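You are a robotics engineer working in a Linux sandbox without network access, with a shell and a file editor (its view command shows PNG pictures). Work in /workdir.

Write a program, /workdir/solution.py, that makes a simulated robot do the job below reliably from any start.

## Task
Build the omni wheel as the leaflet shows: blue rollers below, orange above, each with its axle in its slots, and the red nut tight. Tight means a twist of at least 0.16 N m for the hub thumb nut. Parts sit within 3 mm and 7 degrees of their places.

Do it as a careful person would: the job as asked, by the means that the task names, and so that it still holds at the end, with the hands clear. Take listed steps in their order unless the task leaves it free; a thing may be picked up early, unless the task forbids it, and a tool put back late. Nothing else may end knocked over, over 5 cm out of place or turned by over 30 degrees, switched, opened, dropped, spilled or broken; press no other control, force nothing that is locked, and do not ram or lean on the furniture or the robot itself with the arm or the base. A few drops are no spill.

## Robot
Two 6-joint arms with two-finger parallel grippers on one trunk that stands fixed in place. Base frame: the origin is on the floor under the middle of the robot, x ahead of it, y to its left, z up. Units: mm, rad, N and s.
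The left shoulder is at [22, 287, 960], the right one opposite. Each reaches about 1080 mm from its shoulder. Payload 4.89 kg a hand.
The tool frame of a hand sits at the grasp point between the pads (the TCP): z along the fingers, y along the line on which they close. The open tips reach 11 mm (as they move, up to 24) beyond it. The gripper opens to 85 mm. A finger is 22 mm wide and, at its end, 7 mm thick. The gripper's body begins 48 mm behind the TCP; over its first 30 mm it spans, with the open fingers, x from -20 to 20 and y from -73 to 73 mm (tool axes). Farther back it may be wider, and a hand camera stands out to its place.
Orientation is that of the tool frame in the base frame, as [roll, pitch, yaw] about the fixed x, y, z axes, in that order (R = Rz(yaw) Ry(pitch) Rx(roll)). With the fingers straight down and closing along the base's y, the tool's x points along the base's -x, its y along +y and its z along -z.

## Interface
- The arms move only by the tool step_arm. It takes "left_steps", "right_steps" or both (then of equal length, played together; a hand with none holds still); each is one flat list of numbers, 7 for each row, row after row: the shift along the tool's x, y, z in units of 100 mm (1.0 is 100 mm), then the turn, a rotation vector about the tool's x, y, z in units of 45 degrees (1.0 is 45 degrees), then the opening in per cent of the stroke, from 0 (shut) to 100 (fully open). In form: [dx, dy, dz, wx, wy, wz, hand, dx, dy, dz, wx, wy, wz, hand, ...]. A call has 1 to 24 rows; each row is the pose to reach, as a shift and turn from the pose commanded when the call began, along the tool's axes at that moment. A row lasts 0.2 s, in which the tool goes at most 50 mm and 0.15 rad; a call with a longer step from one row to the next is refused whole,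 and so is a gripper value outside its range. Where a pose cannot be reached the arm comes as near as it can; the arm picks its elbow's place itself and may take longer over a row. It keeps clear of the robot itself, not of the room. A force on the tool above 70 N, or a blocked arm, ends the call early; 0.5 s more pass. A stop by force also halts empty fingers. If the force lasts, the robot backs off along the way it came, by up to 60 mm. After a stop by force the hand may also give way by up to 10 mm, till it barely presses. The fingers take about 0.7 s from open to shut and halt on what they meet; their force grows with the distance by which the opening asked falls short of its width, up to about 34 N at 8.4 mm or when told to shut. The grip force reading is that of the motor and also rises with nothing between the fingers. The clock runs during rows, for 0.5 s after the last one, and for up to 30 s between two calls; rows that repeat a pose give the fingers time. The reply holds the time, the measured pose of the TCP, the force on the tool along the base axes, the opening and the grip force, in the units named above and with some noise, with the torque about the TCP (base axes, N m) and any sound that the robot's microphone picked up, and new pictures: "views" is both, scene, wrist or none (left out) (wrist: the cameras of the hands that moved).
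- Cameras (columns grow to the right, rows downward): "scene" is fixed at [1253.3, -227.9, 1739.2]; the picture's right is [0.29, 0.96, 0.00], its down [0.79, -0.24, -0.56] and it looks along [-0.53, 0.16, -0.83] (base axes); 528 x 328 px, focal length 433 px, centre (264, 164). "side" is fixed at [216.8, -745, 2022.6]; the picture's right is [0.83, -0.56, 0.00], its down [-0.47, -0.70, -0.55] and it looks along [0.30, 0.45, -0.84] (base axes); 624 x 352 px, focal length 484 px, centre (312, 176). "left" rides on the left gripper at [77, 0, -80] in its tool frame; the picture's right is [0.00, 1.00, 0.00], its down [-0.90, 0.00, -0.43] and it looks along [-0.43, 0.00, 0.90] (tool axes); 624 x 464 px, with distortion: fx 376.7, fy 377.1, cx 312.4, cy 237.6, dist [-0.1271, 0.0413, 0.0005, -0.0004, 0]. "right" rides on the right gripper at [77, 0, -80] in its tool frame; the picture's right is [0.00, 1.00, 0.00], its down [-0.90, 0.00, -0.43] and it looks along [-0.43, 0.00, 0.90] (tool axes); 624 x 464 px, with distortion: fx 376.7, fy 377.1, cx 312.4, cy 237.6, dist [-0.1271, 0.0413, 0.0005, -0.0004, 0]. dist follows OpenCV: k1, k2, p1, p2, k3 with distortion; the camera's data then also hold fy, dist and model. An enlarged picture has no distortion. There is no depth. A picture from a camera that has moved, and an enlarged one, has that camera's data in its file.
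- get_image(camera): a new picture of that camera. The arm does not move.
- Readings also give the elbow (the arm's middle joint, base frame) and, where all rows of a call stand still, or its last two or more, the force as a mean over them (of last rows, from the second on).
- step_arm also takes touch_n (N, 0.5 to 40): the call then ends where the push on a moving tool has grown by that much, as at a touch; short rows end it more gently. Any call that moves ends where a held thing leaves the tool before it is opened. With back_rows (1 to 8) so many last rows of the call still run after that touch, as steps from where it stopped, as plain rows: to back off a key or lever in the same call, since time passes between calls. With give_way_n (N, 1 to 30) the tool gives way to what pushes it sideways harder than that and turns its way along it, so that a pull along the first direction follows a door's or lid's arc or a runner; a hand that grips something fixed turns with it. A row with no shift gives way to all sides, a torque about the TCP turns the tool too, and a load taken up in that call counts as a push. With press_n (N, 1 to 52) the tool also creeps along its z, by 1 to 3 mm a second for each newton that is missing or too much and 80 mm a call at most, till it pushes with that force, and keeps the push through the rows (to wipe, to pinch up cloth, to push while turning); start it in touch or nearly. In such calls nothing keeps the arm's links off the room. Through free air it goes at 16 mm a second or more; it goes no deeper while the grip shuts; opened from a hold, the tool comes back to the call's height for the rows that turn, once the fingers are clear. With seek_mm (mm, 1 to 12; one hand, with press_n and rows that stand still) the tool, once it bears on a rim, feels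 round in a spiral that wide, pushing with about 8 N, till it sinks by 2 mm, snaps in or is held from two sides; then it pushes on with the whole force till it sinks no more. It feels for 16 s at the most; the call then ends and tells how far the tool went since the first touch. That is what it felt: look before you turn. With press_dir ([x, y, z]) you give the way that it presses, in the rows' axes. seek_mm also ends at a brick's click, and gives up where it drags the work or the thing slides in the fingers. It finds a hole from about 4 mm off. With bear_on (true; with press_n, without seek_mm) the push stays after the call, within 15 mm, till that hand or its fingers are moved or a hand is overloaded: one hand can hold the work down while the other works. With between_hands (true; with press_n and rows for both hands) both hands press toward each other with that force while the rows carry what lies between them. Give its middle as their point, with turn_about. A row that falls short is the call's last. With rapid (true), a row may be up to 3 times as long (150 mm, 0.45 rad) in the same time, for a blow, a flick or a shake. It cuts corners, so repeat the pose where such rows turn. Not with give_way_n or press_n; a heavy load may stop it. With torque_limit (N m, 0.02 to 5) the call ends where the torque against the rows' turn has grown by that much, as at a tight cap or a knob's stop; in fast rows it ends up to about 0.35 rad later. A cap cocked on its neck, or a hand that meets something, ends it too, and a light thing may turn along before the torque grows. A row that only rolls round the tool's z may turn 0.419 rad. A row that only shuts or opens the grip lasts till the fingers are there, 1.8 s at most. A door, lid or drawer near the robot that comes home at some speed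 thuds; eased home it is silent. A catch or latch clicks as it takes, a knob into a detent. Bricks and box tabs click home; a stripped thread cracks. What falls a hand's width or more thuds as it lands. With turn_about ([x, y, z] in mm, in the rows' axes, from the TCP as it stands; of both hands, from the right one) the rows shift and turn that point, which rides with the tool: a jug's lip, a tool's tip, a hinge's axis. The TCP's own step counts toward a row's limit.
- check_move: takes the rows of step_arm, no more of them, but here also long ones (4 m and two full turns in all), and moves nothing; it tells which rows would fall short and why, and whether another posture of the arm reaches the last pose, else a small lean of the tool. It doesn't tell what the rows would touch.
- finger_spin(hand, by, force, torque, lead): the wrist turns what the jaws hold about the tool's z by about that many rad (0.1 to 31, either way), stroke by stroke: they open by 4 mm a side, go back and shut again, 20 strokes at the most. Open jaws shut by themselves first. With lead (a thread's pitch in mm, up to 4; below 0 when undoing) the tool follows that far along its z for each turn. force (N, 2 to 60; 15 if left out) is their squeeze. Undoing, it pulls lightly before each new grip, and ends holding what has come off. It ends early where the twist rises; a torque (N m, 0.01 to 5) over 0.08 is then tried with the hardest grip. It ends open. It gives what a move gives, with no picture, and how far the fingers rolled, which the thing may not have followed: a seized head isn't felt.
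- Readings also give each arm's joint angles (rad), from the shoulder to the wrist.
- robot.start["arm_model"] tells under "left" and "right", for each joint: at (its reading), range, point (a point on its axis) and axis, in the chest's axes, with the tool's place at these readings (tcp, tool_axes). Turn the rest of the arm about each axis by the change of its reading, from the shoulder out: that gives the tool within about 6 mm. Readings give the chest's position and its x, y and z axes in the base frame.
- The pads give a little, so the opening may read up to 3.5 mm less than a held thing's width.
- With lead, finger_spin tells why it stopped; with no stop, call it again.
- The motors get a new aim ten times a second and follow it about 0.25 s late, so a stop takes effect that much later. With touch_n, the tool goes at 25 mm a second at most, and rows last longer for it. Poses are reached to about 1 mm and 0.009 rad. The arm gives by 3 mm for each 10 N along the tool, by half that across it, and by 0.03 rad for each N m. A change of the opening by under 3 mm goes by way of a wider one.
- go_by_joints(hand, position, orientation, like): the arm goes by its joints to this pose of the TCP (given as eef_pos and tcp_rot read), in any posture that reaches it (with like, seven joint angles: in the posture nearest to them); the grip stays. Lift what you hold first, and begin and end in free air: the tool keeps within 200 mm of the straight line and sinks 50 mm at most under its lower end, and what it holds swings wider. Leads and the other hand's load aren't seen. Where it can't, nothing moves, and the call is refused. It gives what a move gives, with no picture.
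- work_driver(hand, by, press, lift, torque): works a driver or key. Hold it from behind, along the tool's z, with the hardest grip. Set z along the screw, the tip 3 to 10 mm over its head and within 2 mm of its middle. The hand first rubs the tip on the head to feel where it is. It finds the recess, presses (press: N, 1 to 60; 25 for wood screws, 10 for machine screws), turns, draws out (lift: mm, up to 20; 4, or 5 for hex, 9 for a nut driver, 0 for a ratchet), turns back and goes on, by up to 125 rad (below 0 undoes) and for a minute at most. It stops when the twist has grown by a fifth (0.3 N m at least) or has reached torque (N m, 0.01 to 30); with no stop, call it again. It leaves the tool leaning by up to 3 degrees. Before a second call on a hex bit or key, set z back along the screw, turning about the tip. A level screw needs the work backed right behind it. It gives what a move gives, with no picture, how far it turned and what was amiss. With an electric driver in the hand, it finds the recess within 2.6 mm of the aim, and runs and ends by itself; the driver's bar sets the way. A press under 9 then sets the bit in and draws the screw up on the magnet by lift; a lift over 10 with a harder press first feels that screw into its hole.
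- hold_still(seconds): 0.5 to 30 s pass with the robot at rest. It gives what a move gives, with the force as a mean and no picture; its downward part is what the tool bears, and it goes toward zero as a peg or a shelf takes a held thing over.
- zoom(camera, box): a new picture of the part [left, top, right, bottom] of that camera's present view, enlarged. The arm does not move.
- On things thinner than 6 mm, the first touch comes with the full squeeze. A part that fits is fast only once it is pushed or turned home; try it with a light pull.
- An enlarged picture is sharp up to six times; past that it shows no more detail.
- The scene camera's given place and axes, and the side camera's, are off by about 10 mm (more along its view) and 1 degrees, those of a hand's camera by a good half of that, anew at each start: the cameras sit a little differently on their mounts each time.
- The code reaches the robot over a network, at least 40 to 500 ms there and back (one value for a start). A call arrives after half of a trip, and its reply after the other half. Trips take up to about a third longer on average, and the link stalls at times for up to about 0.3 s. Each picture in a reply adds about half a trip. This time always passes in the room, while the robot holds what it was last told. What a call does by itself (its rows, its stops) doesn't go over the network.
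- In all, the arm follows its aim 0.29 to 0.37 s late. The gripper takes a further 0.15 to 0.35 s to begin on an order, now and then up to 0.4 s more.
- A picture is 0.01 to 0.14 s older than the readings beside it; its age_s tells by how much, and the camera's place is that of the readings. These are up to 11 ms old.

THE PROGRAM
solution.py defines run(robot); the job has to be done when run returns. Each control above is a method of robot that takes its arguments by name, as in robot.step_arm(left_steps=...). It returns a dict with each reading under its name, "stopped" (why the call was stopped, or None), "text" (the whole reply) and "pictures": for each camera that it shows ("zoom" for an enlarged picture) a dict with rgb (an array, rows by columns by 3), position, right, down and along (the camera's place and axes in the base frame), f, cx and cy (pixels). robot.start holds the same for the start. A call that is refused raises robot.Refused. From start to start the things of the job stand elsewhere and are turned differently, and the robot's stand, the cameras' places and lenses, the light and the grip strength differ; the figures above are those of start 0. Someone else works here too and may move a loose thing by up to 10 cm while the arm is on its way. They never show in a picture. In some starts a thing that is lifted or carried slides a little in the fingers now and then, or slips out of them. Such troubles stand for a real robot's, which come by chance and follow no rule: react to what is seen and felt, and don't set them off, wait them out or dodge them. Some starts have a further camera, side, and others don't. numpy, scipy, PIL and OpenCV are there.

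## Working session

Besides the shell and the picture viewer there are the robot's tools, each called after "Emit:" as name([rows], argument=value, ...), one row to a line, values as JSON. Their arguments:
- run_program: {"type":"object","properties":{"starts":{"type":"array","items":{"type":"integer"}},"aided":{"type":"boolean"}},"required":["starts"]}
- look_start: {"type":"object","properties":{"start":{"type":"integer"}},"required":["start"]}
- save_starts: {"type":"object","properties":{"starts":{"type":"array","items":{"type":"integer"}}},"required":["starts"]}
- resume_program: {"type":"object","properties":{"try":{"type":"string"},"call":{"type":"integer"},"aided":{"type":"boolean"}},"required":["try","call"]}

Start 0 reads:
time_s: 0.0
left_eef_pos: [587.9, 128.0, 999.4]
left_tcp_rot: [3.142, 0.0, -3.141]
left_wrist_force: [0.1, -0.8, 0.0]
left_ft_torque: [0.01, 0.01, 0.02]
left_finger_gap: 85.0
left_gripper_force: 0.0
left_joint angles: [0.281, 0.279, 0.0, 1.621, 1.901, 1.571, 0.281]
left_elbow: [173.8, 381.8, 1367.2]
right_eef_pos: [524.4, -389.2, 1090.9]
right_tcp_rot: [-3.14, 0.0, 3.142]
right_wrist_force: [-0.4, 0.4, -0.2]
right_ft_torque: [0.05, -0.03, -0.01]
right_finger_gap: 84.9
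right_gripper_force: 0.0
right_joint angles: [-0.225, -0.103, 0.0, 1.801, 1.7, 1.573, -0.225]
right_elbow: [19.8, -404.3, 1382.0]
chest position: [-0.0, 0.0, 960.1]
chest axes: [[1.0, 0.0, 0.0], [0.0, 1.0, 0.0], [0.0, 0.0, 1.0]]
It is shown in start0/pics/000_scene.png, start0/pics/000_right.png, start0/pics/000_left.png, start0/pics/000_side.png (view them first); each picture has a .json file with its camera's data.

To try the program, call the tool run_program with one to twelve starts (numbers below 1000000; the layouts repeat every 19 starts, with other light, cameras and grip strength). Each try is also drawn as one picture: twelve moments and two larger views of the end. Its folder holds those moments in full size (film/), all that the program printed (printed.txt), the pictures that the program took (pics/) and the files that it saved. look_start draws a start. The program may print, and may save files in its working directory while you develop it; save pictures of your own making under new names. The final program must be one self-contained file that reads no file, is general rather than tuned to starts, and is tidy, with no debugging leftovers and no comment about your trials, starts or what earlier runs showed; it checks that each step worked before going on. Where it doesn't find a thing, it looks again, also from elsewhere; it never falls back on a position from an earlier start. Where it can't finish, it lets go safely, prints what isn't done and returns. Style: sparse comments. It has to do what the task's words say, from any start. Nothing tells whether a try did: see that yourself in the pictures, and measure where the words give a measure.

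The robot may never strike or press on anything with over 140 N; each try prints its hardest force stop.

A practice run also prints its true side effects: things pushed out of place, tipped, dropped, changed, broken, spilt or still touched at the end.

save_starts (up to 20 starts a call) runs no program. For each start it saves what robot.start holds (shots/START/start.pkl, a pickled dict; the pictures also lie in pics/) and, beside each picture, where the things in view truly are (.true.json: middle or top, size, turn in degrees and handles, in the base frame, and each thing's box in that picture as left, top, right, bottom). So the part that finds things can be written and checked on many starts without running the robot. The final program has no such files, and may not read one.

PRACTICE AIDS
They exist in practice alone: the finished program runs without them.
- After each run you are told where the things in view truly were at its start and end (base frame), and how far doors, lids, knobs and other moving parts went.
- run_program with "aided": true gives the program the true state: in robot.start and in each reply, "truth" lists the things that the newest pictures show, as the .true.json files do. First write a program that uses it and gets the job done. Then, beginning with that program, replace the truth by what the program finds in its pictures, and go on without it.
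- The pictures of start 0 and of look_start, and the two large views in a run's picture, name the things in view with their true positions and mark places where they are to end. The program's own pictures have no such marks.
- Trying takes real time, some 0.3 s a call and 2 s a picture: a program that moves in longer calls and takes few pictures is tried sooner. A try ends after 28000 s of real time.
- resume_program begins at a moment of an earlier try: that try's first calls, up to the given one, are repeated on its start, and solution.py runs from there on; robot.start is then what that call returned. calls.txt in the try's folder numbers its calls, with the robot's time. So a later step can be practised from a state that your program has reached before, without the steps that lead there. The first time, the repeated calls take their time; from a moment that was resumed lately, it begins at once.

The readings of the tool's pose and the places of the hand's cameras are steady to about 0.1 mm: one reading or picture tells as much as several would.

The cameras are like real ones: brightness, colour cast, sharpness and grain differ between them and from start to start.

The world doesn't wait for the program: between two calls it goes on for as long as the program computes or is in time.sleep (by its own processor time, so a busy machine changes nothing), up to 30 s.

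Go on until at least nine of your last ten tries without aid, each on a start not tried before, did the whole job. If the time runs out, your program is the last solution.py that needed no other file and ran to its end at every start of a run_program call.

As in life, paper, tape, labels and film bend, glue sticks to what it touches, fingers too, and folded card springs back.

```bash
cd /workdir; ls -laR . | head -60; cat start0/pics/*.json; nproc; free -g; python3 -V
```

```text
.:
total 16
drwxr-xr-x  4 agent agent 4096 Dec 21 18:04 .
drwxr-xr-x 22 root  root  4096 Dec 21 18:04 ..
drwxr-xr-x  2 agent agent 4096 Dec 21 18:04 pics
drwxr-xr-x  3 agent agent 4096 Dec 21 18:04 start0

./pics:
total 8
drwxr-xr-x 2 agent agent 4096 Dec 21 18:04 .
drwxr-xr-x 4 agent agent 4096 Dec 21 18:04 ..

./start0:
total 12
drwxr-xr-x 3 agent agent 4096 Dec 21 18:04 .
drwxr-xr-x 4 agent agent 4096 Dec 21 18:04 ..
drwxr-xr-x 2 agent agent 4096 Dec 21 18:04 pics

./start0/pics:
total 1308
drwxr-xr-x 2 agent agent   4096 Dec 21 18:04 .
drwxr-xr-x 3 agent agent   4096 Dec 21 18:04 ..
-rw-r--r-- 1 agent agent    273 Jan  1  1970 000_left.json
-rw-r--r-- 1 agent agent 337349 Jan  1  1970 000_left.png
-rw-r--r-- 1 agent agent    273 Jan  1  1970 000_right.json
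-rw-r--r-- 1 agent agent 352417 Jan  1  1970 000_right.png
-rw-r--r-- 1 agent agent    197 Jan  1  1970 000_scene.json
-rw-r--r-- 1 agent agent 264373 Jan  1  1970 000_scene.png
-rw-r--r-- 1 agent agent    196 Jan  1  1970 000_side.json
-rw-r--r-- 1 agent agent 350661 Jan  1  1970 000_side.png
{"position": [510.9, 127.6, 1079.7], "right": [-0.0008, 1.0, -0.0002], "down": [0.9024, 0.0008, 0.4308], "along": [0.4308, 0.0002, -0.9024], "f": 376.7, "cx": 312.4, "cy": 237.6, "fy": 377.1, "dist": [-0.1271, 0.0413, 0.0005, -0.0004, 0], "model": "radial", "age_s": 0.093}{"position": [448.2, -389.3, 1171.1], "right": [-0.0015, 1.0, -0.0024], "down": [0.9023, 0.0024, 0.431], "along": [0.431, -0.0015, -0.9023], "f": 376.7, "cx": 312.4, "cy": 237.6, "fy": 377.1, "dist": [-0.1271, 0.0413, 0.0005, -0.0004, 0], "model": "radial", "age_s": 0.099}{"position": [1253.3, -227.9, 1739.2], "right": [0.2946, 0.9556, 0.0], "down": [0.7921, -0.2442, -0.5594], "along": [-0.5346, 0.1648, -0.8289], "f": 433.2, "cx": 264.0, "cy": 164.0, "age_s": 0.077}{"position": [216.8, -745.0, 2022.6], "right": [0.8313, -0.5559, 0.0], "down": [-0.4654, -0.696, -0.5467], "along": [0.3039, 0.4545, -0.8373], "f": 483.6, "cx": 312.0, "cy": 176.0, "age_s": 0.087}2
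               total        used        free      shared  buff/cache   available
Mem:               3           0           3           0           0           3
Swap:              0           0           0
Python 3.13.15
```

View /workdir/start0/pics/000_scene.png

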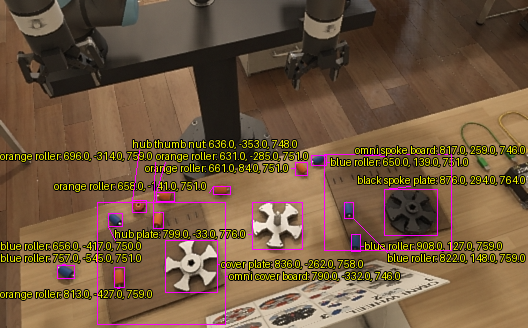

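View /workdir/start0/pics/000_right.png

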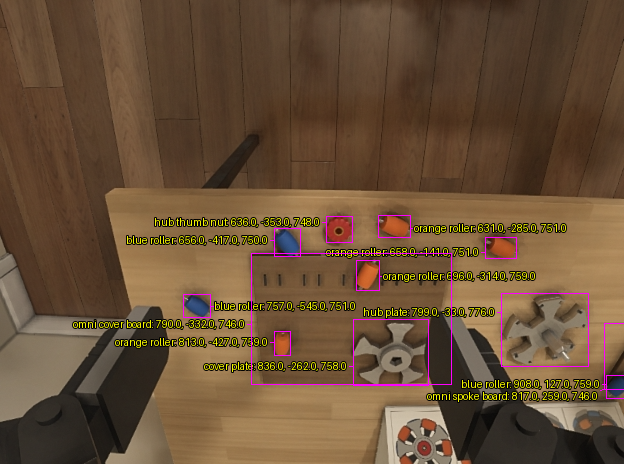

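View /workdir/start0/pics/000_left.png

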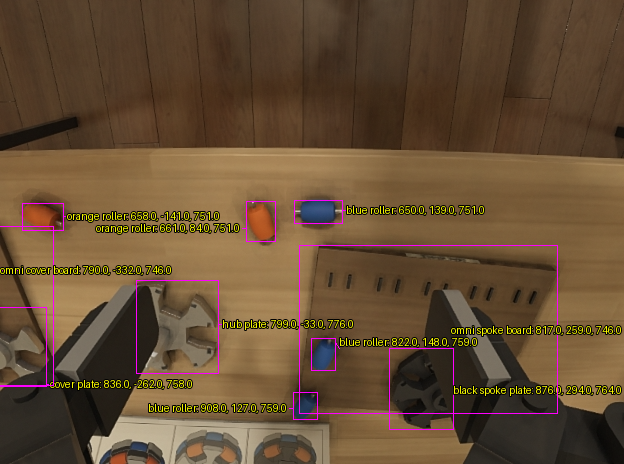

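View /workdir/start0/pics/000_side.png

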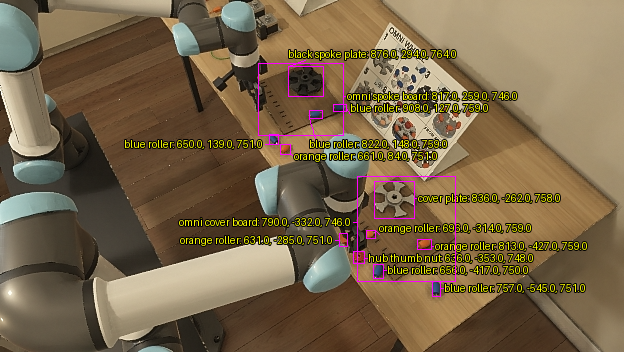

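Emit:
save_starts(starts=[0,1,2,3,4,5,6,7,8,9,10,11,12,13,14,15,16,17,18])

```text
shots/0: start.pkl, pics/000_scene.true.json, pics/000_right.true.json, pics/000_left.true.json, pics/000_side.true.json
shots/1: start.pkl, pics/000_scene.true.json, pics/000_right.true.json, pics/000_left.true.json, pics/000_side.true.json
shots/2: start.pkl, pics/000_scene.true.json, pics/000_right.true.json, pics/000_left.true.json, pics/000_side.true.json
shots/3: start.pkl, pics/000_scene.true.json, pics/000_right.true.json, pics/000_left.true.json, pics/000_side.true.json
shots/4: start.pkl, pics/000_scene.true.json, pics/000_right.true.json, pics/000_left.true.json, pics/000_side.true.json
shots/5: start.pkl, pics/000_scene.true.json, pics/000_right.true.json, pics/000_left.true.json, pics/000_side.true.json
shots/6: start.pkl, pics/000_scene.true.json, pics/000_right.true.json, pics/000_left.true.json, pics/000_side.true.json
shots/7: start.pkl, pics/000_scene.true.json, pics/000_right.true.json, pics/000_left.true.json, pics/000_side.true.json
shots/8: start.pkl, pics/000_scene.true.json, pics/000_right.true.json, pics/000_left.true.json, pics/000_side.true.json
shots/9: start.pkl, pics/000_scene.true.json, pics/000_right.true.json, pics/000_left.true.json, pics/000_side.true.json
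shots/10: start.pkl, pics/000_scene.true.json, pics/000_right.true.json, pics/000_left.true.json, pics/000_side.true.json
shots/11: start.pkl, pics/000_scene.true.json, pics/000_right.true.json, pics/000_left.true.json, pics/000_side.true.json
shots/12: start.pkl, pics/000_scene.true.json, pics/000_right.true.json, pics/000_left.true.json, pics/000_side.true.json
shots/13: start.pkl, pics/000_scene.true.json, pics/000_right.true.json, pics/000_left.true.json, pics/000_side.true.json
shots/14: start.pkl, pics/000_scene.true.json, pics/000_right.true.json, pics/000_left.true.json, pics/000_side.true.json
shots/15: start.pkl, pics/000_scene.true.json, pics/000_right.true.json, pics/000_left.true.json, pics/000_side.true.json
shots/16: start.pkl, pics/000_scene.true.json, pics/000_right.true.json, pics/000_left.true.json, pics/000_side.true.json
shots/17: start.pkl, pics/000_scene.true.json, pics/000_right.true.json, pics/000_left.true.json, pics/000_side.true.json
shots/18: start.pkl, pics/000_scene.true.json, pics/000_right.true.json, pics/000_left.true.json, pics/000_side.true.json
```

```bash
cd /workdir; ls -R shots/0; cat shots/0/pics/000_scene.true.json; echo; python3 -c "
import pickle
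d=pickle.load(open('shots/0/start.pkl','rb'))
for k,v in d.items():
    if k=='pictures':
        for c,p in v.items():
            print(c,{a:(b if a!='rgb' else b.shape) for a,b in p.items()})
    else: print(k,repr(v))
"; pip list 2>/dev/null
```

```text
shots/0:
pics
start.pkl

shots/0/pics:
000_left.json
000_left.png
000_left.true.json
000_right.json
000_right.png
000_right.true.json
000_scene.json
000_scene.png
000_scene.true.json
000_side.json
000_side.png
000_side.true.json
{"time_s": 0.0, "things": [{"name": "hub plate", "centre": [799.0, -33.0, 776.0], "size": [119.0, 124.0, 71.0], "yaw": -133.0, "tilt": 0, "foot_top_z": [740.0, 811.0], "box": [252, 202, 302, 249]}, {"name": "black spoke plate", "centre": [876.0, 294.0, 764.0], "size": [122.0, 124.0, 33.0], "yaw": 119.0, "tilt": 0, "foot_top_z": [748.0, 781.0], "box": [384, 189, 437, 235]}, {"name": "cover plate", "centre": [836.0, -262.0, 758.0], "size": [119.0, 124.0, 20.0], "yaw": -109.0, "tilt": 0, "foot_top_z": [748.0, 767.0], "box": [165, 240, 217, 292]}, {"name": "blue roller", "centre": [650.0, 139.0, 751.0], "size": [22.0, 45.0, 22.0], "yaw": 6.0, "tilt": 22, "foot_top_z": [734.0, 767.0], "box": [311, 155, 326, 165]}, {"name": "blue roller", "centre": [908.0, 127.0, 759.0], "size": [22.0, 45.0, 22.0], "yaw": -117.0, "tilt": 22, "foot_top_z": [742.0, 775.0], "box": [351, 234, 360, 251]}, {"name": "blue roller", "centre": [757.0, -545.0, 751.0], "size": [22.0, 45.0, 22.0], "yaw": 139.0, "tilt": 22, "foot_top_z": [734.0, 767.0], "box": [57, 265, 74, 278]}, {"name": "blue roller", "centre": [656.0, -417.0, 750.0], "size": [22.0, 45.0, 22.0], "yaw": -53.0, "tilt": 141, "foot_top_z": [733.0, 766.0], "box": [108, 213, 122, 226]}, {"name": "blue roller", "centre": [822.0, 148.0, 759.0], "size": [22.0, 45.0, 22.0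], "yaw": -106.0, "tilt": 22, "foot_top_z": [742.0, 775.0], "box": [344, 202, 353, 218]}, {"name": "orange roller", "centre": [658.0, -141.0, 751.0], "size": [22.0, 45.0, 22.0], "yaw": -17.0, "tilt": 22, "foot_top_z": [734.0, 767.0], "box": [213, 186, 230, 194]}, {"name": "orange roller", "centre": [661.0, 84.0, 751.0], "size": [22.0, 45.0, 22.0], "yaw": 110.0, "tilt": 22, "foot_top_z": [734.0, 767.0], "box": [295, 162, 307, 175]}, {"name": "orange roller", "centre": [631.0, -285.0, 751.0], "size": [22.0, 45.0, 22.0], "yaw": 160.0, "tilt": 22, "foot_top_z": [734.0, 767.0], "box": [156, 192, 174, 201]}, {"name": "orange roller", "centre": [696.0, -314.0, 759.0], "size": [22.0, 45.0, 22.0], "yaw": -110.0, "tilt": 20, "foot_top_z": [742.0, 775.0], "box": [153, 212, 163, 228]}, {"name": "orange roller", "centre": [813.0, -427.0, 759.0], "size": [22.0, 45.0, 22.0], "yaw": 87.0, "tilt": 22, "foot_top_z": [742.0, 775.0], "box": [114, 267, 124, 287]}, {"name": "hub thumb nut", "centre": [636.0, -353.0, 748.0], "size": [32.0, 32.0, 16.0], "yaw": -90.0, "tilt": 0, "foot_top_z": [740.0, 756.0], "box": [132, 200, 146, 212]}, {"name": "omni spoke board", "centre": [817.0, 259.0, 746.0], "size": [260.0, 230.0, 11.0], "yaw": -96.0, "tilt": 0, "foot_top_z": [740.0, 751.0], "box": [324, 154, 451, 250]}, {"name": "omni cover board", "centre": [790.0, -332.0, 746.0], "size": [260.0, 230.0, 11.0], "yaw": -89.0, "tilt": 0, "foot_top_z": [740.0, 751.0], "box": [97, 202, 225, 324]}]}
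stopped None
text 'time_s: 0.0\nleft_eef_pos: [587.9, 128.0, 999.4]\nleft_tcp_rot: [3.142, 0.0, -3.141]\nleft_wrist_force: [0.1, -0.8, 0.0]\nleft_ft_torque: [0.01, 0.01, 0.02]\nleft_finger_gap: 85.0\nleft_gripper_force: 0.0\nleft_joint angles: [0.281, 0.279, 0.0, 1.621, 1.901, 1.571, 0.281]\nleft_elbow: [173.8, 381.8, 1367.2]\nright_eef_pos: [524.4, -389.2, 1090.9]\nright_tcp_rot: [-3.14, 0.0, 3.142]\nright_wrist_force: [-0.4, 0.4, -0.2]\nright_ft_torque: [0.05, -0.03, -0.01]\nright_finger_gap: 84.9\nright_gripper_force: 0.0\nright_joint angles: [-0.225, -0.103, 0.0, 1.801, 1.7, 1.573, -0.225]\nright_elbow: [19.8, -404.3, 1382.0]\nchest position: [-0.0, 0.0, 960.1]\nchest axes: [[1.0, 0.0, 0.0], [0.0, 1.0, 0.0], [0.0, 0.0, 1.0]]'
time_s 0.0
left_eef_pos [587.9, 128.0, 999.4]
left_tcp_rot [3.142, 0.0, -3.141]
left_wrist_force [0.1, -0.8, 0.0]
left_ft_torque [0.01, 0.01, 0.02]
left_finger_gap 85.0
left_gripper_force 0.0
left_joint angles [0.281, 0.279, 0.0, 1.621, 1.901, 1.571, 0.281]
left_elbow [173.8, 381.8, 1367.2]
right_eef_pos [524.4, -389.2, 1090.9]
right_tcp_rot [-3.14, 0.0, 3.142]
right_wrist_force [-0.4, 0.4, -0.2]
right_ft_torque [0.05, -0.03, -0.01]
right_finger_gap 84.9
right_gripper_force 0.0
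right_joint angles [-0.225, -0.103, 0.0, 1.801, 1.7, 1.573, -0.225]
right_elbow [19.8, -404.3, 1382.0]
chest position [-0.0, 0.0, 960.1]
chest axes [[1.0, 0.0, 0.0], [0.0, 1.0, 0.0], [0.0, 0.0, 1.0]]
scene {'position': array([1253.3, -227.9, 1739.2]), 'right': array([0.2946, 0.9556, 0.    ]), 'down': array([ 0.7921, -0.2442, -0.5594]), 'along': array([-0.5346,  0.1648, -0.8289]), 'f': 433.2, 'cx': 264.0, 'cy': 164.0, 'age_s': 0.077, 'rgb': (328, 528, 3)}
right {'position': array([ 448.2, -389.3, 1171.1]), 'right': array([-0.0015,  1.    , -0.0024]), 'down': array([0.9023, 0.0024, 0.431 ]), 'along': array([ 0.431 , -0.0015, -0.9023]), 'f': 376.7, 'cx': 312.4, 'cy': 237.6, 'fy': 377.1, 'dist': array([-0.1271,  0.0413,  0.0005, -0.0004,  0.    ]), 'model': 'radial', 'age_s': 0.099, 'rgb': (464, 624, 3)}
left {'position': array([ 510.9,  127.6, 1079.7]), 'right': array([-8.e-04,  1.e+00, -2.e-04]), 'down': array([9.024e-01, 8.000e-04, 4.308e-01]), 'along': array([ 4.308e-01,  2.000e-04, -9.024e-01]), 'f': 376.7, 'cx': 312.4, 'cy': 237.6, 'fy': 377.1, 'dist': array([-0.1271,  0.0413,  0.0005, -0.0004,  0.    ]), 'model': 'radial', 'age_s': 0.093, 'rgb': (464, 624, 3)}
side {'position': array([ 216.8, -745. , 2022.6]), 'right': array([ 0.8313, -0.5559,  0.    ]), 'down': array([-0.4654, -0.696 , -0.5467]), 'along': array([ 0.3039,  0.4545, -0.8373]), 'f': 483.6, 'cx': 312.0, 'cy': 176.0, 'age_s': 0.087, 'rgb': (352, 624, 3)}
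arm_model {'left': {'at': [0.28135, 0.27978, 0.0, 1.62089, 1.90066, 1.57045, 0.28135], 'range': [[-2.96706, 2.96706], [-1.65806, 1.95477], [0.0, 0.0], [0.03491, 2.86234], [-1.15192, 4.76475], [-2.96706, 2.96706], [-3.05433, 3.05433]], 'point': [[60.0, 420.0, 0.0], [21.7, 287.4, 0.0], [21.7, 287.4, 0.0], [170.8, 380.7, 408.5], [527.1, 277.7, 281.5], [491.8, 155.7, 281.5], [587.9, 127.9, 181.5]], 'axis': [[0.0, 0.0, -1.0], [0.2777, 0.9607, 0.0], [0.0, 0.0, 0.0], [0.2777, 0.9607, 0.0], [-0.2777, -0.9607, 0.0], [0.9607, -0.2777, 0.0], [0.0001, 0.0003, 1.0]], 'slides': [False, False, False, False, False, False, False], 'tcp': [587.9, 127.9, 39.4], 'tool_axes': [[-1.0, 0.0, 0.0001], [0.0, 1.0, -0.0003], [-0.0001, -0.0003, -1.0]]}, 'right': {'at': [-0.22497, -0.10228, 0.0, 1.80083, 1.69978, 1.57289, -0.2255], 'range': [[-2.96706, 2.96706], [-1.65806, 1.95477], [0.0, 0.0], [0.03491, 2.86234], [-1.15192, 4.76475], [-2.96706, 2.96706], [-3.05433, 3.05433]], 'point': [[60.0, -420.0, 0.0], [90.8, -285.5, 0.0], [90.8, -285.5, 0.0], [19.3, -403.5, 422.8], [398.3, -490.2, 372.8], [426.6, -366.4, 372.8], [524.2, -389.0, 272.9]], 'axis': [[0.0, 0.0, 1.0], [0.2231, 0.9748, 0.0], [0.0, 0.0, 0.0], [0.2231, 0.9748, 0.0], [-0.2231, -0.9748, 0.0], [-0.9748, 0.2231, -0.0011], [0.0006, -0.0023, -1.0]], 'slides': [False, False, False, False, False, False, False], 'tcp': [524.3, -389.3, 130.9], 'tool_axes': [[-1.0, -0.0005, -0.0006], [-0.0005, 1.0, -0.0023], [0.0006, -0.0023, -1.0]]}}
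```

```bash
cd /workdir; mkdir -p tmp; cat > tmp/mont.py <<'E'
import sys,cv2,numpy as np
def mont(files,cols,out,scale=1):
    ims=[cv2.imread(f) if isinstance(f,str) else f for f in files]
    ims=[cv2.resize(i,None,fx=scale,fy=scale,interpolation=cv2.INTER_AREA if scale<1 else cv2.INTER_CUBIC) for i in ims]
    h=max(i.shape[0] for i in ims);w=max(i.shape[1] for i in ims)
    rows=(len(ims)+cols-1)//cols
    M=np.zeros((rows*h,cols*w,3),np.uint8)
    for k,i in enumerate(ims):
        M[k//cols*h:k//cols*h+i.shape[0],k%cols*w:k%cols*w+i.shape[1]]=i
    cv2.imwrite(out,M)
if __name__=='__main__':
    mont(sys.argv[4:],int(sys.argv[1]),sys.argv[3],float(sys.argv[2]))
E
python3 tmp/mont.py 3 1 tmp/m1.png shots/{0..8}/pics/000_scene.png; python3 tmp/mont.py 3 1 tmp/m2.png shots/{9..18}/pics/000_scene.png
python3 - <<'E'
import json,pickle,glob
for s in range(19):
    T={}
    d=pickle.load(open(f'/workdir/shots/{s}/start.pkl','rb'))
    t=json.load(open(f'/workdir/shots/{s}/pics/000_scene.true.json'))['things']
    print(s,d['left_eef_pos'],d['right_eef_pos'],d['chest position'],d['scene']['position'],len(t))
    for x in t:
        if 'roller' not in x['name']: print('   ',x['name'],x['centre'],x['yaw'],x['size'],x['foot_top_z'][0])
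    print('    ',[(x['name'][0],)+tuple(int(v) for v in x['centre']) for x in t if 'roller' in x['name']])
E
```

```text
Traceback (most recent call last):
  File "<stdin>", line 6, in <module>
KeyError: 'scene'
```

View /workdir/tmp/m1.png

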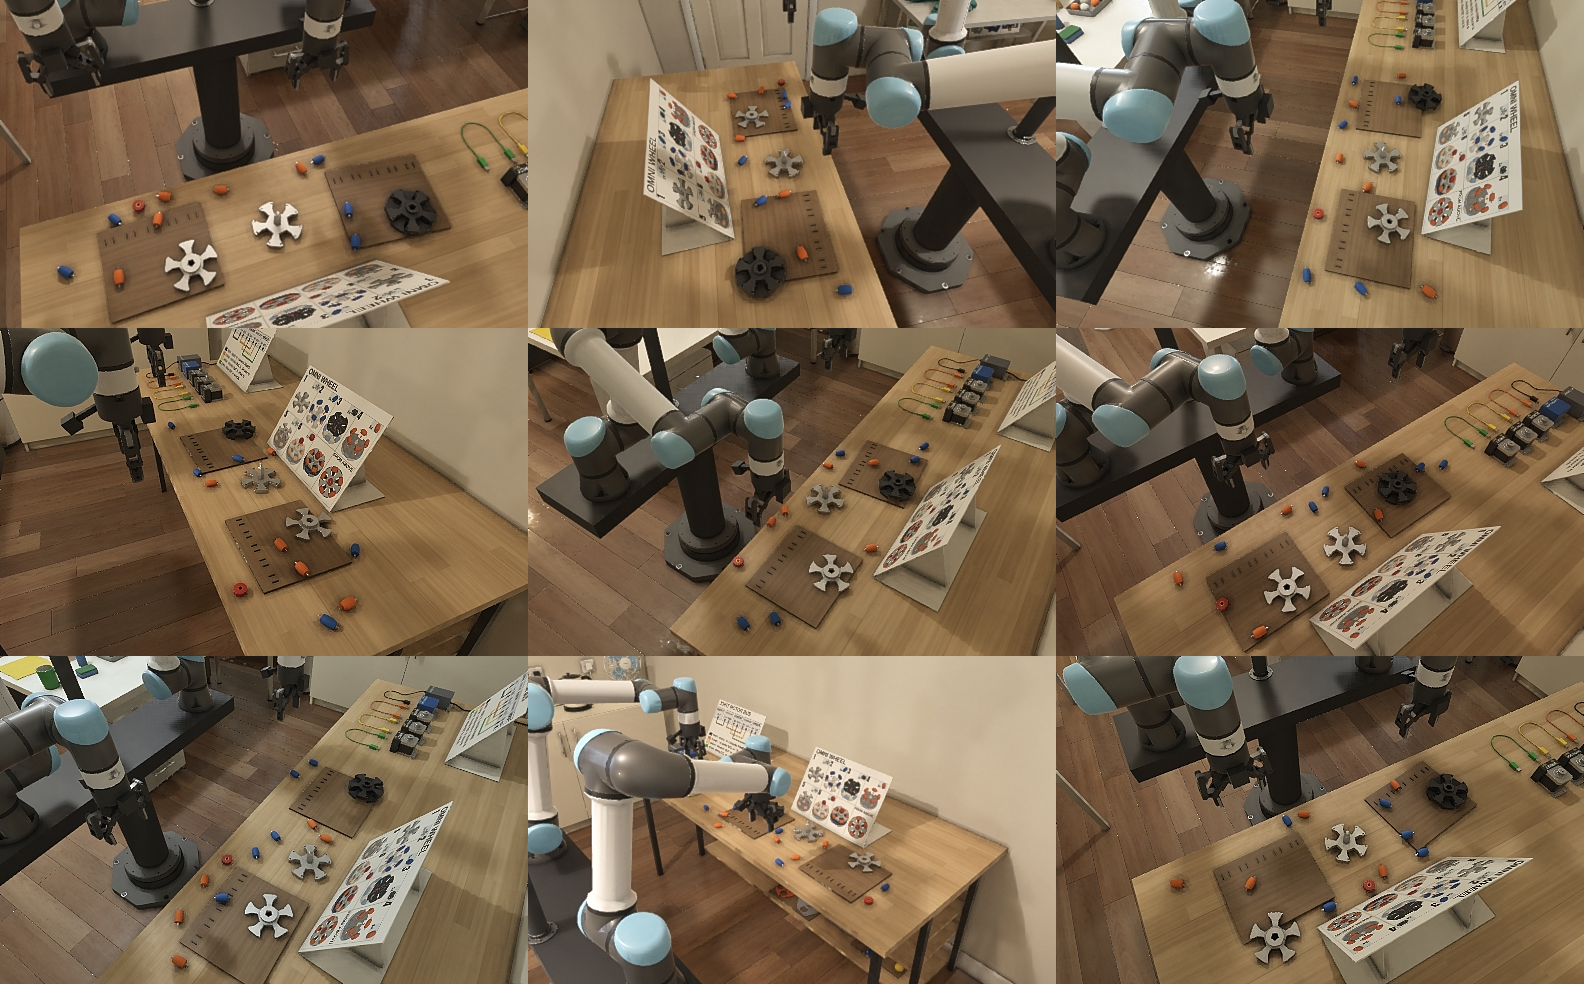

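```bash
cd /workdir; python3 - <<'E'
import json,pickle,glob
for s in range(19):
    T={}
    d=pickle.load(open(f'/workdir/shots/{s}/start.pkl','rb'))
    if s==0: print(d.keys())
    t=[]
    for c in ['scene','side','left','right']:
      try:
        for x in json.load(open(f'/workdir/shots/{s}/pics/000_{c}.true.json'))['things']:
            if not any(x['name']==y['name'] and x['centre']==y['centre'] for y in t): t.append(x)
      except FileNotFoundError: print('no',c)
    print(s,d['left_eef_pos'],d['right_eef_pos'],d['chest position'],d['pictures']['scene']['position'],d['pictures']['left']['f'],d['pictures']['left']['rgb'].shape,len(t))
    print('   ',[(x['name'].replace('omni ','').replace(' plate',''),*[int(v) for v in x['centre']],int(x['yaw'])) for x in t if 'roller' not in x['name']])
    print('    ',[(x['name'][0],)+tuple(int(v) for v in x['centre']) for x in t if 'roller' in x['name']])
E
```

```text
dict_keys(['stopped', 'text', 'time_s', 'left_eef_pos', 'left_tcp_rot', 'left_wrist_force', 'left_ft_torque', 'left_finger_gap', 'left_gripper_force', 'left_joint angles', 'left_elbow', 'right_eef_pos', 'right_tcp_rot', 'right_wrist_force', 'right_ft_torque', 'right_finger_gap', 'right_gripper_force', 'right_joint angles', 'right_elbow', 'chest position', 'chest axes', 'pictures', 'arm_model'])
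0 [587.9, 128.0, 999.4] [524.4, -389.2, 1090.9] [-0.0, 0.0, 960.1] [1253.3 -227.9 1739.2] 376.7 (464, 624, 3) 16
    [('hub', 799, -33, 776, -133), ('black spoke', 876, 294, 764, 119), ('cover', 836, -262, 758, -109), ('hub thumb nut', 636, -353, 748, -90), ('spoke board', 817, 259, 746, -96), ('cover board', 790, -332, 746, -89)]
     [('b', 650, 139, 751), ('b', 908, 127, 759), ('b', 757, -545, 751), ('b', 656, -417, 750), ('b', 822, 148, 759), ('o', 658, -141, 751), ('o', 661, 84, 751), ('o', 631, -285, 751), ('o', 696, -314, 759), ('o', 813, -427, 759)]
1 [643.1, 68.8, 989.3] [620.7, -475.6, 1056.3] [0.0, -0.1, 960.1] [ 843.2  612.4 1541.9] 376.7 (464, 624, 3) 16
    [('hub', 715, -76, 776, 150), ('black spoke', 839, 275, 764, -95), ('cover', 790, -321, 758, -99), ('hub thumb nut', 641, -526, 748, 148), ('spoke board', 756, 176, 746, -92), ('cover board', 748, -360, 746, -90)]
     [('b', 808, 64, 759), ('b', 643, 358, 751), ('b', 647, -363, 759), ('b', 647, -422, 759), ('b', 846, -112, 751), ('o', 726, 248, 759), ('o', 737, 53, 759), ('o', 844, -218, 751), ('o', 855, -460, 759), ('o', 734, -473, 759)]
2 [597.8, 324.6, 1075.0] [535.8, -164.1, 1071.6] [0.0, -0.0, 960.0] [ 781.6 -571.2 1628.8] 376.7 (464, 624, 3) 15
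    [('hub', 845, 63, 776, 67), ('black spoke', 973, 370, 763, 6), ('cover', 890, -171, 758, -99), ('hub thumb nut', 680, -182, 748, 85), ('spoke board', 851, 306, 746, -89)]
     [('b', 877, 332, 759), ('b', 698, 419, 751), ('b', 836, -367, 750), ('b', 690, -364, 751), ('b', 693, 178, 751), ('o', 879, 481, 751), ('o', 714, 287, 751), ('o', 706, 31, 751), ('o', 813, -60, 751), ('o', 1011, -338, 751)]
3 [678.8, 325.0, 1006.7] [536.2, -163.2, 1024.4] [0.0, 0.1, 960.0] [ 510.2 -815.4 1407.7] 376.7 (464, 624, 3) 16
    [('hub', 896, 53, 776, 69), ('black spoke', 945, 368, 764, 109), ('cover', 931, -189, 758, 8), ('hub thumb nut', 688, -314, 748, -40), ('spoke board', 853, 295, 746, -88), ('cover board', 848, -210, 746, -90)]
     [('b', 726, 513, 751), ('b', 871, 181, 759), ('b', 989, -313, 750), ('b', 822, -459, 751), ('b', 728, 162, 750), ('o', 750, 91, 751), ('o', 997, 190, 750), ('o', 836, -321, 759), ('o', 882, -438, 751), ('o', 825, -233, 759)]
4 [522.3, 203.2, 1091.1] [668.8, -359.4, 1004.0] [-0.0, 0.1, 959.8] [1115.  -934.1 1817.2] 376.7 (464, 624, 3) 16
    [('hub', 649, -37, 776, -99), ('black spoke', 821, 136, 764, -2), ('cover', 813, -280, 758, -93), ('hub thumb nut', 571, -392, 748, 151), ('cover board', 748, -310, 746, -90), ('spoke board', 751, 188, 746, -85)]
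     [('b', 815, 386, 751), ('b', 819, 290, 759), ('b', 762, -477, 751), ('b', 702, -534, 751), ('b', 580, 181, 751), ('o', 570, -156, 751), ('o', 705, 194, 759), ('o', 576, 102, 751), ('o', 563, -218, 751), ('o', 865, -136, 751)]
5 [559.4, 452.9, 1088.7] [556.8, -63.9, 1013.3] [-0.0, -0.2, 960.1] [1074.  -235.  1662.3] 376.7 (464, 624, 3) 16
    [('hub', 751, 99, 776, -71), ('black spoke', 695, 361, 764, -169), ('cover', 762, -112, 758, -101), ('hub thumb nut', 696, -270, 756, 102), ('cover board', 719, -149, 746, -92), ('spoke board', 703, 359, 746, -92)]
     [('b', 717, 565, 751), ('b', 681, 485, 759), ('b', 565, 169, 751), ('b', 538, -196, 751), ('b', 589, 102, 751), ('o', 737, 243, 759), ('o', 545, 337, 751), ('o', 815, -228, 759), ('o', 557, -335, 751), ('o', 549, 29, 751)]
6 [599.1, 273.0, 1013.0] [525.3, -317.3, 990.2] [0.0, -0.0, 959.9] [1075.  -588.8 1597.2] 376.7 (464, 624, 3) 16
    [('hub', 855, -17, 776, 81), ('black spoke', 871, 361, 764, -82), ('cover', 849, -226, 758, -97), ('hub thumb nut', 649, -139, 748, -143), ('spoke board', 808, 272, 746, -91), ('cover board', 808, -266, 746, -88)]
     [('b', 623, 301, 751), ('b', 720, 14, 751), ('b', 706, -73, 751), ('b', 717, -250, 759), ('b', 650, 395, 751), ('o', 855, 90, 751), ('o', 792, 119, 751), ('o', 641, -231, 751), ('o', 655, -351, 751), ('o', 734, -436, 751)]
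7 [607.8, 216.8, 1075.0] [593.2, -198.0, 982.1] [-0.1, -0.0, 959.9] [ -203.6 -1202.6  1774.8] 376.7 (464, 624, 3) 16
    [('hub', 922, -90, 776, -7), ('black spoke', 917, 141, 764, 108), ('cover', 933, -380, 758, 88), ('hub thumb nut', 780, -527, 748, 106), ('cover board', 848, -360, 746, -90), ('spoke board', 848, 160, 746, -90)]
     [('b', 824, 269, 759), ('b', 842, 0, 750), ('b', 876, -523, 750), ('b', 700, -165, 751), ('b', 728, 369, 751), ('o', 680, 206, 751), ('o', 749, 253, 758), ('o', 765, -183, 751), ('o', 792, -45, 751), ('o', 912, -201, 751)]
8 [591.2, 187.5, 997.7] [619.0, -306.6, 1063.4] [0.1, 0.0, 959.9] [1093.  -368.2 1696.8] 376.7 (464, 624, 3) 16
    [('hub', 686, -69, 776, -76), ('black spoke', 684, 295, 764, -72), ('cover', 835, -365, 756, -133), ('hub thumb nut', 829, -84, 748, 84), ('spoke board', 671, 205, 746, -81), ('cover board', 698, -310, 746, -90)]
     [('b', 630, 100, 759), ('b', 818, 103, 751), ('b', 831, -207, 751), ('b', 538, -190, 751), ('b', 751, 94, 759), ('o', 813, -28, 751), ('o', 586, 167, 759), ('o', 577, -539, 751), ('o', 676, -363, 759), ('o', 542, -135, 751)]
9 [609.4, 116.6, 990.7] [673.2, -388.1, 1004.2] [0.0, 0.1, 960.1] [ 900.7 -726.5 1631.4] 376.7 (464, 624, 3) 16
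    [('hub', 909, -86, 776, -80), ('black spoke', 854, 197, 764, 90), ('cover', 912, -284, 758, -99), ('hub thumb nut', 924, -429, 756, -18), ('cover board', 870, -322, 746, -90), ('spoke board', 848, 210, 746, -90)]
     [('b', 727, 49, 751), ('b', 683, 181, 751), ('b', 820, -413, 759), ('b', 701, -301, 751), ('b', 934, 400, 751), ('o', 929, 297, 759), ('o', 888, 32, 751), ('o', 751, -46, 751), ('o', 740, -139, 751), ('o', 706, -507, 751)]
10 [513.2, 299.8, 1069.6] [623.9, -264.6, 1007.3] [-0.0, 0.0, 960.0] [ 564.7  677.6 1522. ] 376.7 (464, 624, 3) 15
    [('hub', 859, -2, 776, -83), ('black spoke', 908, 166, 764, -164), ('cover', 867, -216, 758, -1), ('hub thumb nut', 896, -400, 750, -51), ('cover board', 848, -260, 746, -90)]
     [('b', 898, 370, 759), ('b', 704, 33, 751), ('b', 789, -360, 759), ('b', 966, -99, 751), ('b', 717, 304, 751), ('o', 709, 163, 751), ('o', 700, 391, 751), ('o', 689, -233, 751), ('o', 729, -45, 751), ('o', 976, -355, 751)]
11 [693.3, 282.1, 1011.8] [674.8, -329.9, 1004.0] [0.1, -0.1, 960.0] [1283.   217.8 1625.6] 376.7 (464, 624, 3) 16
    [('hub', 775, -29, 776, -94), ('black spoke', 904, 211, 764, -73), ('cover', 901, -230, 758, -67), ('hub thumb nut', 776, -239, 756, -80), ('cover board', 848, -310, 746, -90), ('spoke board', 862, 209, 746, -87)]
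     [('b', 700, 263, 751), ('b', 775, 284, 759), ('b', 952, -459, 750), ('b', 946, -373, 759), ('b', 971, -7, 751), ('o', 823, 366, 750), ('o', 867, 83, 759), ('o', 799, -514, 751), ('o', 969, -127, 751), ('o', 854, -465, 751)]
12 [524.3, 198.6, 1048.4] [574.7, -238.2, 1018.4] [-0.1, -0.0, 959.9] [ 999.8  648.2 1524.2] 376.7 (464, 624, 3) 16
    [('hub', 839, -37, 776, -83), ('black spoke', 902, 245, 764, 7), ('cover', 878, -257, 758, -175), ('hub thumb nut', 801, -147, 748, -48), ('cover board', 848, -310, 746, -90), ('spoke board', 848, 210, 746, -90)]
     [('b', 718, 400, 751), ('b', 888, 64, 751), ('b', 794, -479, 751), ('b', 958, -465, 750), ('b', 736, 148, 759), ('o', 723, -76, 751), ('o', 686, 95, 751), ('o', 677, -436, 751), ('o', 678, -267, 751), ('o', 694, -205, 750)]
13 [578.7, 150.0, 1067.0] [604.5, -287.4, 1072.2] [-0.1, -0.0, 960.1] [1315.2 -196.6 1664.7] 376.7 (464, 624, 3) 16
    [('hub', 899, -25, 776, -88), ('black spoke', 959, 293, 764, 93), ('cover', 897, -239, 758, 179), ('hub thumb nut', 905, -453, 748, 7), ('cover board', 846, -257, 746, -89), ('spoke board', 848, 260, 746, -90)]
     [('b', 844, 357, 759), ('b', 972, 109, 751), ('b', 832, -365, 759), ('b', 683, -392, 751), ('b', 744, 461, 751), ('o', 759, -44, 751), ('o', 694, -18, 751), ('o', 672, -217, 751), ('o', 729, 37, 751), ('o', 952, -351, 759)]
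14 [579.7, 295.9, 1080.4] [616.1, -138.4, 1059.0] [0.0, 0.1, 960.0] [1214.6  377.9 1570.3] 376.7 (464, 624, 3) 16
    [('hub', 760, 87, 776, -98), ('black spoke', 817, 234, 764, 92), ('cover', 835, -352, 756, -16), ('hub thumb nut', 876, 15, 748, -76), ('cover board', 748, -210, 746, -90), ('spoke board', 742, 326, 746, -89)]
     [('b', 639, 284, 759), ('b', 685, 367, 759), ('b', 591, -9, 751), ('b', 675, -159, 759), ('b', 709, 473, 750), ('o', 660, -46, 751), ('o', 577, 283, 751), ('o', 747, -93, 759), ('o', 584, -131, 751), ('o', 591, -215, 751)]
15 [566.0, 208.7, 987.9] [680.0, -329.8, 997.4] [-0.1, -0.0, 960.1] [1174.6  413.6 1662.5] 376.7 (464, 624, 3) 16
    [('hub', 811, 4, 776, -84), ('black spoke', 839, 399, 764, -85), ('cover', 797, -196, 758, -153), ('hub thumb nut', 633, -126, 753, -88), ('cover board', 748, -260, 746, -90), ('spoke board', 764, 306, 746, -92)]
     [('b', 579, 36, 751), ('b', 727, 244, 759), ('b', 657, -47, 751), ('b', 573, -250, 751), ('b', 706, 44, 751), ('o', 708, 151, 750), ('o', 590, 432, 751), ('o', 588, -374, 751), ('o', 676, -491, 751), ('o', 811, -459, 751)]
16 [520.2, 299.5, 1026.9] [550.1, -108.8, 992.5] [0.0, -0.1, 960.2] [ 459.   871.7 1445.2] 376.7 (464, 624, 3) 16
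    [('hub', 810, 85, 776, -104), ('black spoke', 893, 320, 764, 42), ('cover', 890, -121, 758, -99), ('hub thumb nut', 686, -211, 748, -100), ('cover board', 848, -160, 746, -90), ('spoke board', 850, 358, 746, -90)]
     [('b', 695, 548, 751), ('b', 680, 383, 751), ('b', 922, -12, 750), ('b', 915, -323, 751), ('b', 774, 195, 751), ('o', 968, 93, 751), ('o', 777, 513, 751), ('o', 683, -125, 751), ('o', 683, 84, 751), ('o', 973, -274, 751)]
17 [605.6, 323.7, 1068.4] [536.2, -163.5, 1058.8] [0.0, 0.0, 960.1] [ 573.8 -752.3 1432. ] 376.7 (464, 624, 3) 15
    [('hub', 741, -35, 776, -73), ('black spoke', 895, 348, 764, -92), ('cover', 963, -354, 758, -47), ('hub thumb nut', 965, -107, 748, -115), ('spoke board', 848, 260, 746, -90)]
     [('b', 692, 398, 751), ('b', 795, 440, 751), ('b', 937, -47, 751), ('b', 877, -112, 751), ('b', 688, 151, 751), ('o', 770, 91, 751), ('o', 752, 186, 759), ('o', 901, 24, 751), ('o', 697, -314, 751), ('o', 677, -251, 751)]
18 [580.2, 196.8, 997.8] [521.2, -206.5, 1080.3] [0.1, -0.0, 959.9] [  75.1  655.1 1415.3] 376.7 (464, 624, 3) 16
    [('hub', 774, 25, 776, -84), ('black spoke', 805, 408, 764, 97), ('cover', 769, -229, 758, -178), ('hub thumb nut', 728, -336, 756, -128), ('spoke board', 770, 315, 746, -90), ('cover board', 751, -230, 746, -86)]
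     [('b', 764, 249, 759), ('b', 731, 164, 751), ('b', 904, -350, 750), ('b', 582, -246, 751), ('b', 632, 494, 751), ('o', 796, 142, 751), ('o', 603, 383, 751), ('o', 606, -4, 751), ('o', 658, 126, 751), ('o', 689, -464, 751)]
```

View /workdir/tmp/m2.png

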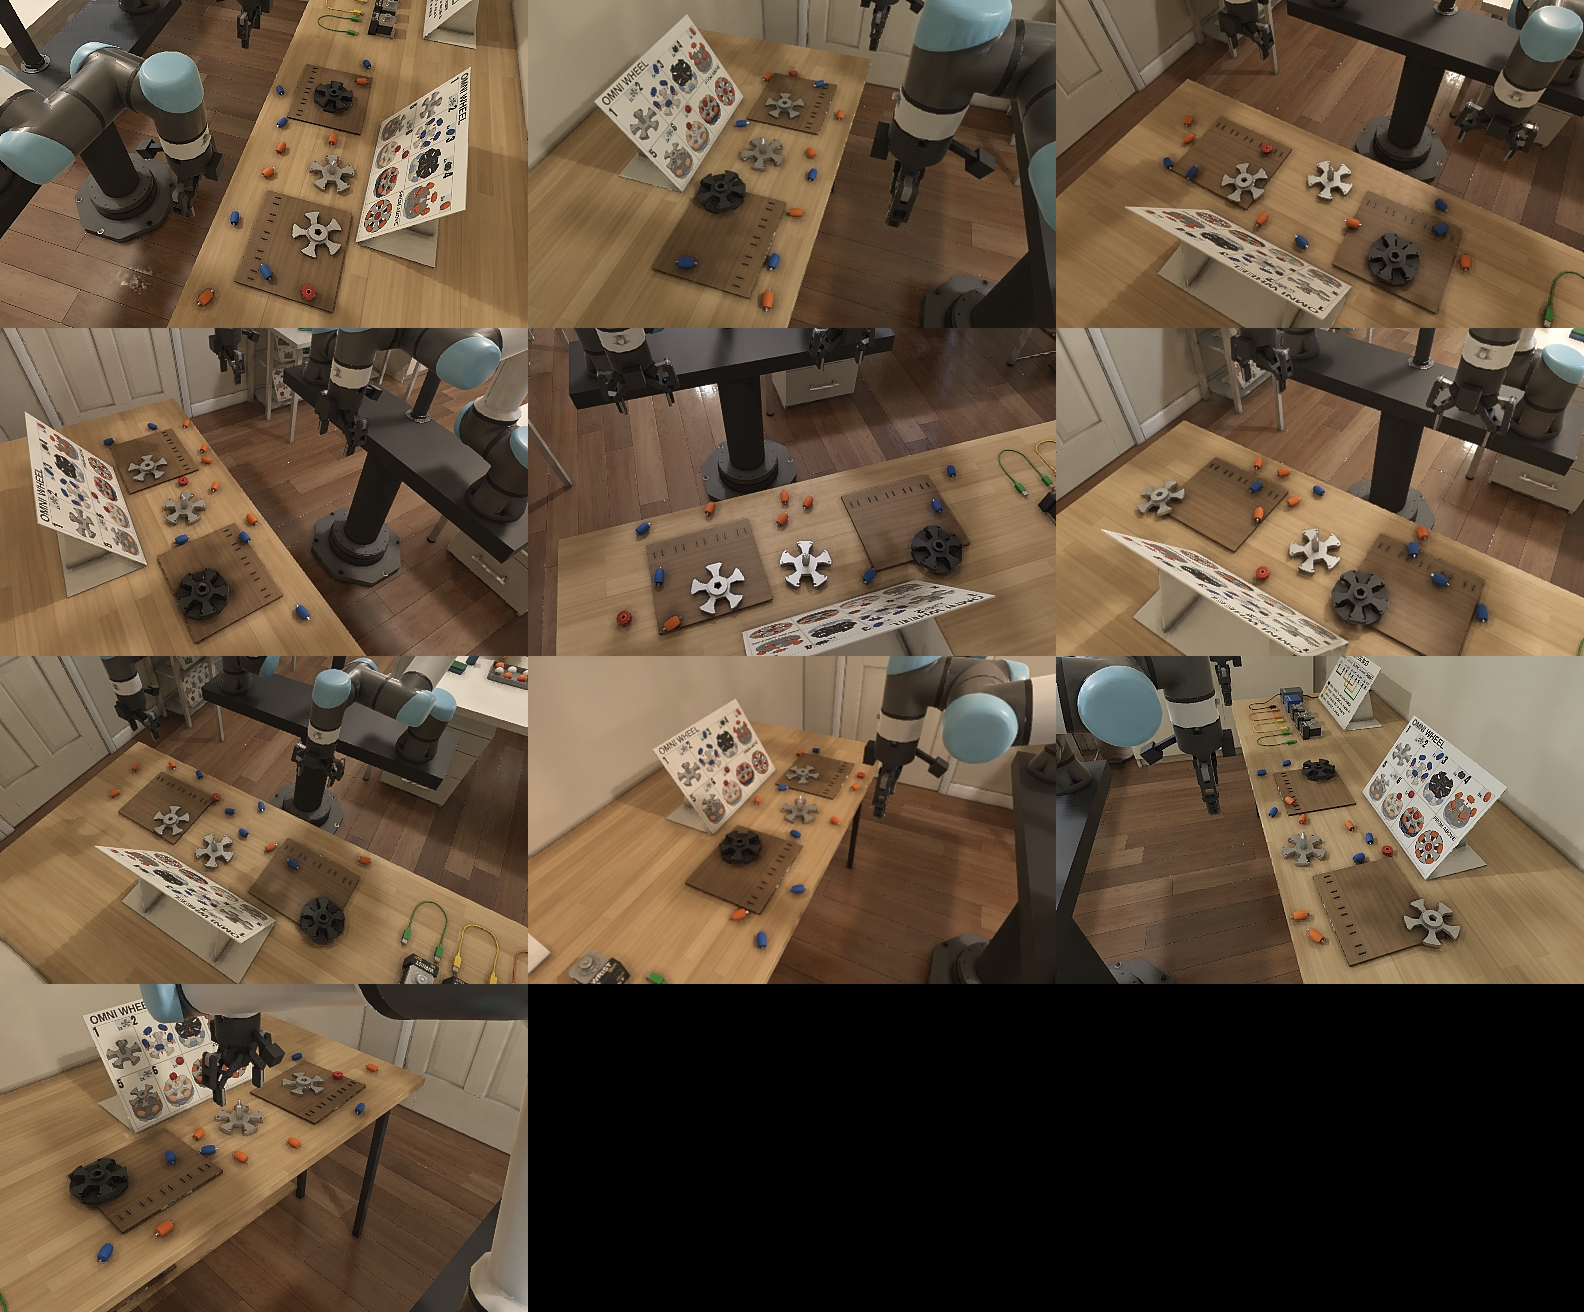

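```bash
cd /workdir; cat > lib0.py <<'E'
import numpy as np, cv2, pickle
from scipy.spatial.transform import Rotation as Rot
def down(yaw, pitch=0.0):
    return Rot.from_euler('z', yaw).as_matrix() @ Rot.from_euler('y', -pitch).as_matrix() @ np.diag([-1., 1, -1])
class Arm:
    def __init__(s, robot, name, st):
        s.r, s.n, s.st = robot, name, st
        s.g = st['last'][name+'_finger_gap']/85*100
    def pose(s):
        l = s.st['last']
        return np.array(l[s.n+'_eef_pos']), Rot.from_euler('xyz', l[s.n+'_tcp_rot']).as_matrix()
    def go(s, p, R=None, g=None, v=45, w=0.14, hold=0, **kw):
        for _ in range(6):
            p0, R0 = s.pose()
            R1 = R0 if R is None else R
            if g is not None: s.g = g
            d = R0.T @ (np.array(p)-p0); rv = Rot.from_matrix(R0.T @ R1).as_rotvec()
            n = max(1, int(np.ceil(max(np.linalg.norm(d)/v, np.linalg.norm(rv)/w))))
            rows = []
            for i in range(1, min(n+hold, 24)+1):
                f = min(1, i/n)
                rows += [*(d*f/100), *(rv*f/(np.pi/4)), min(100, s.g)]
            s.st['last'] = s.r.step_arm(**{s.n+'_steps': [float(x) for x in rows]}, **kw)
            if n <= 24: break
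        return s.st['last']
E
cat > explore1.py <<'E'
def run(robot):
    st = {'last': robot.start}
    L, R = Arm(robot, 'left', st), Arm(robot, 'right', st)
    P = {}
    def keep(n, r, c):
        P[n] = r['pictures'][c]
        cv2.imwrite(n+'.png', r['pictures'][c]['rgb'][..., ::-1])
    r = L.go([800, -60, 1000], down(0, 0.6), views='wrist'); print(r['text']); keep('leaf0', r, 'left')
    for i, b in enumerate([[0,0,312,232],[312,0,624,232],[0,116,312,348],[312,116,624,348],[156,58,468,290]]):
        r = robot.zoom(camera='left', box=b); keep('leafz%d' % i, r, 'zoom')
    print(r['text']); print({k: v for k, v in r['pictures']['zoom'].items() if k != 'rgb'}, r['pictures']['zoom']['rgb'].shape)
    def look(A, name, T, dist, yaw, pitch, half=104):
        Rm = down(yaw, pitch)
        al = Rm @ np.array([-0.431, 0, 0.9024])
        cam = np.array(T) - al*dist
        p = cam - Rm @ np.array([77, 0, -80])
        r = A.go(p, Rm, views='wrist'); keep(name, r, A.n); print(name, p.round(), r[A.n+'_eef_pos'], r['stopped'])
        r = robot.zoom(camera=A.n, box=[312-half*1.345, 237-half, 312+half*1.345, 237+half]); keep(name+'z', r, 'zoom')
    look(L, 'hub_top', [799, -33, 760], 260, 0, -0.445)
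    look(L, 'hub_obl', [799, -33, 770], 260, 0, 0.2)
    look(L, 'hub_obl2', [799, -33, 770], 260, 0, 0.7)
    L.go([760, 100, 950], down(0))
    look(L, 'spk_top', [876, 294, 770], 260, 0, -0.445)
    look(L, 'spk_obl', [876, 294, 770], 260, 0, 0.2)
    look(L, 'spk_obl2', [876, 294, 770], 260, 0, 0.75)
    look(L, 'rol_top', [650, 139, 751], 200, 0, -0.445, 52)
    look(L, 'rol_obl', [650, 139, 751], 200, 0, 0.5, 52)
    L.go([600, 300, 1000], down(0))
    look(R, 'cov_top', [836, -262, 760], 260, 0, -0.445)
    look(R, 'cov_obl', [836, -262, 760], 260, 0, 0.2)
    look(R, 'cov_obl2', [836, -262, 760], 260, 0, 0.75)
    look(R, 'nut_top', [636, -353, 750], 200, 0, -0.445, 52)
    look(R, 'nut_obl', [636, -353, 750], 200, 0, 0.5, 52)
    pickle.dump(P, open('P.pkl', 'wb'))
E
cat lib0.py explore1.py > solution.py
```

```text
(no output)
```

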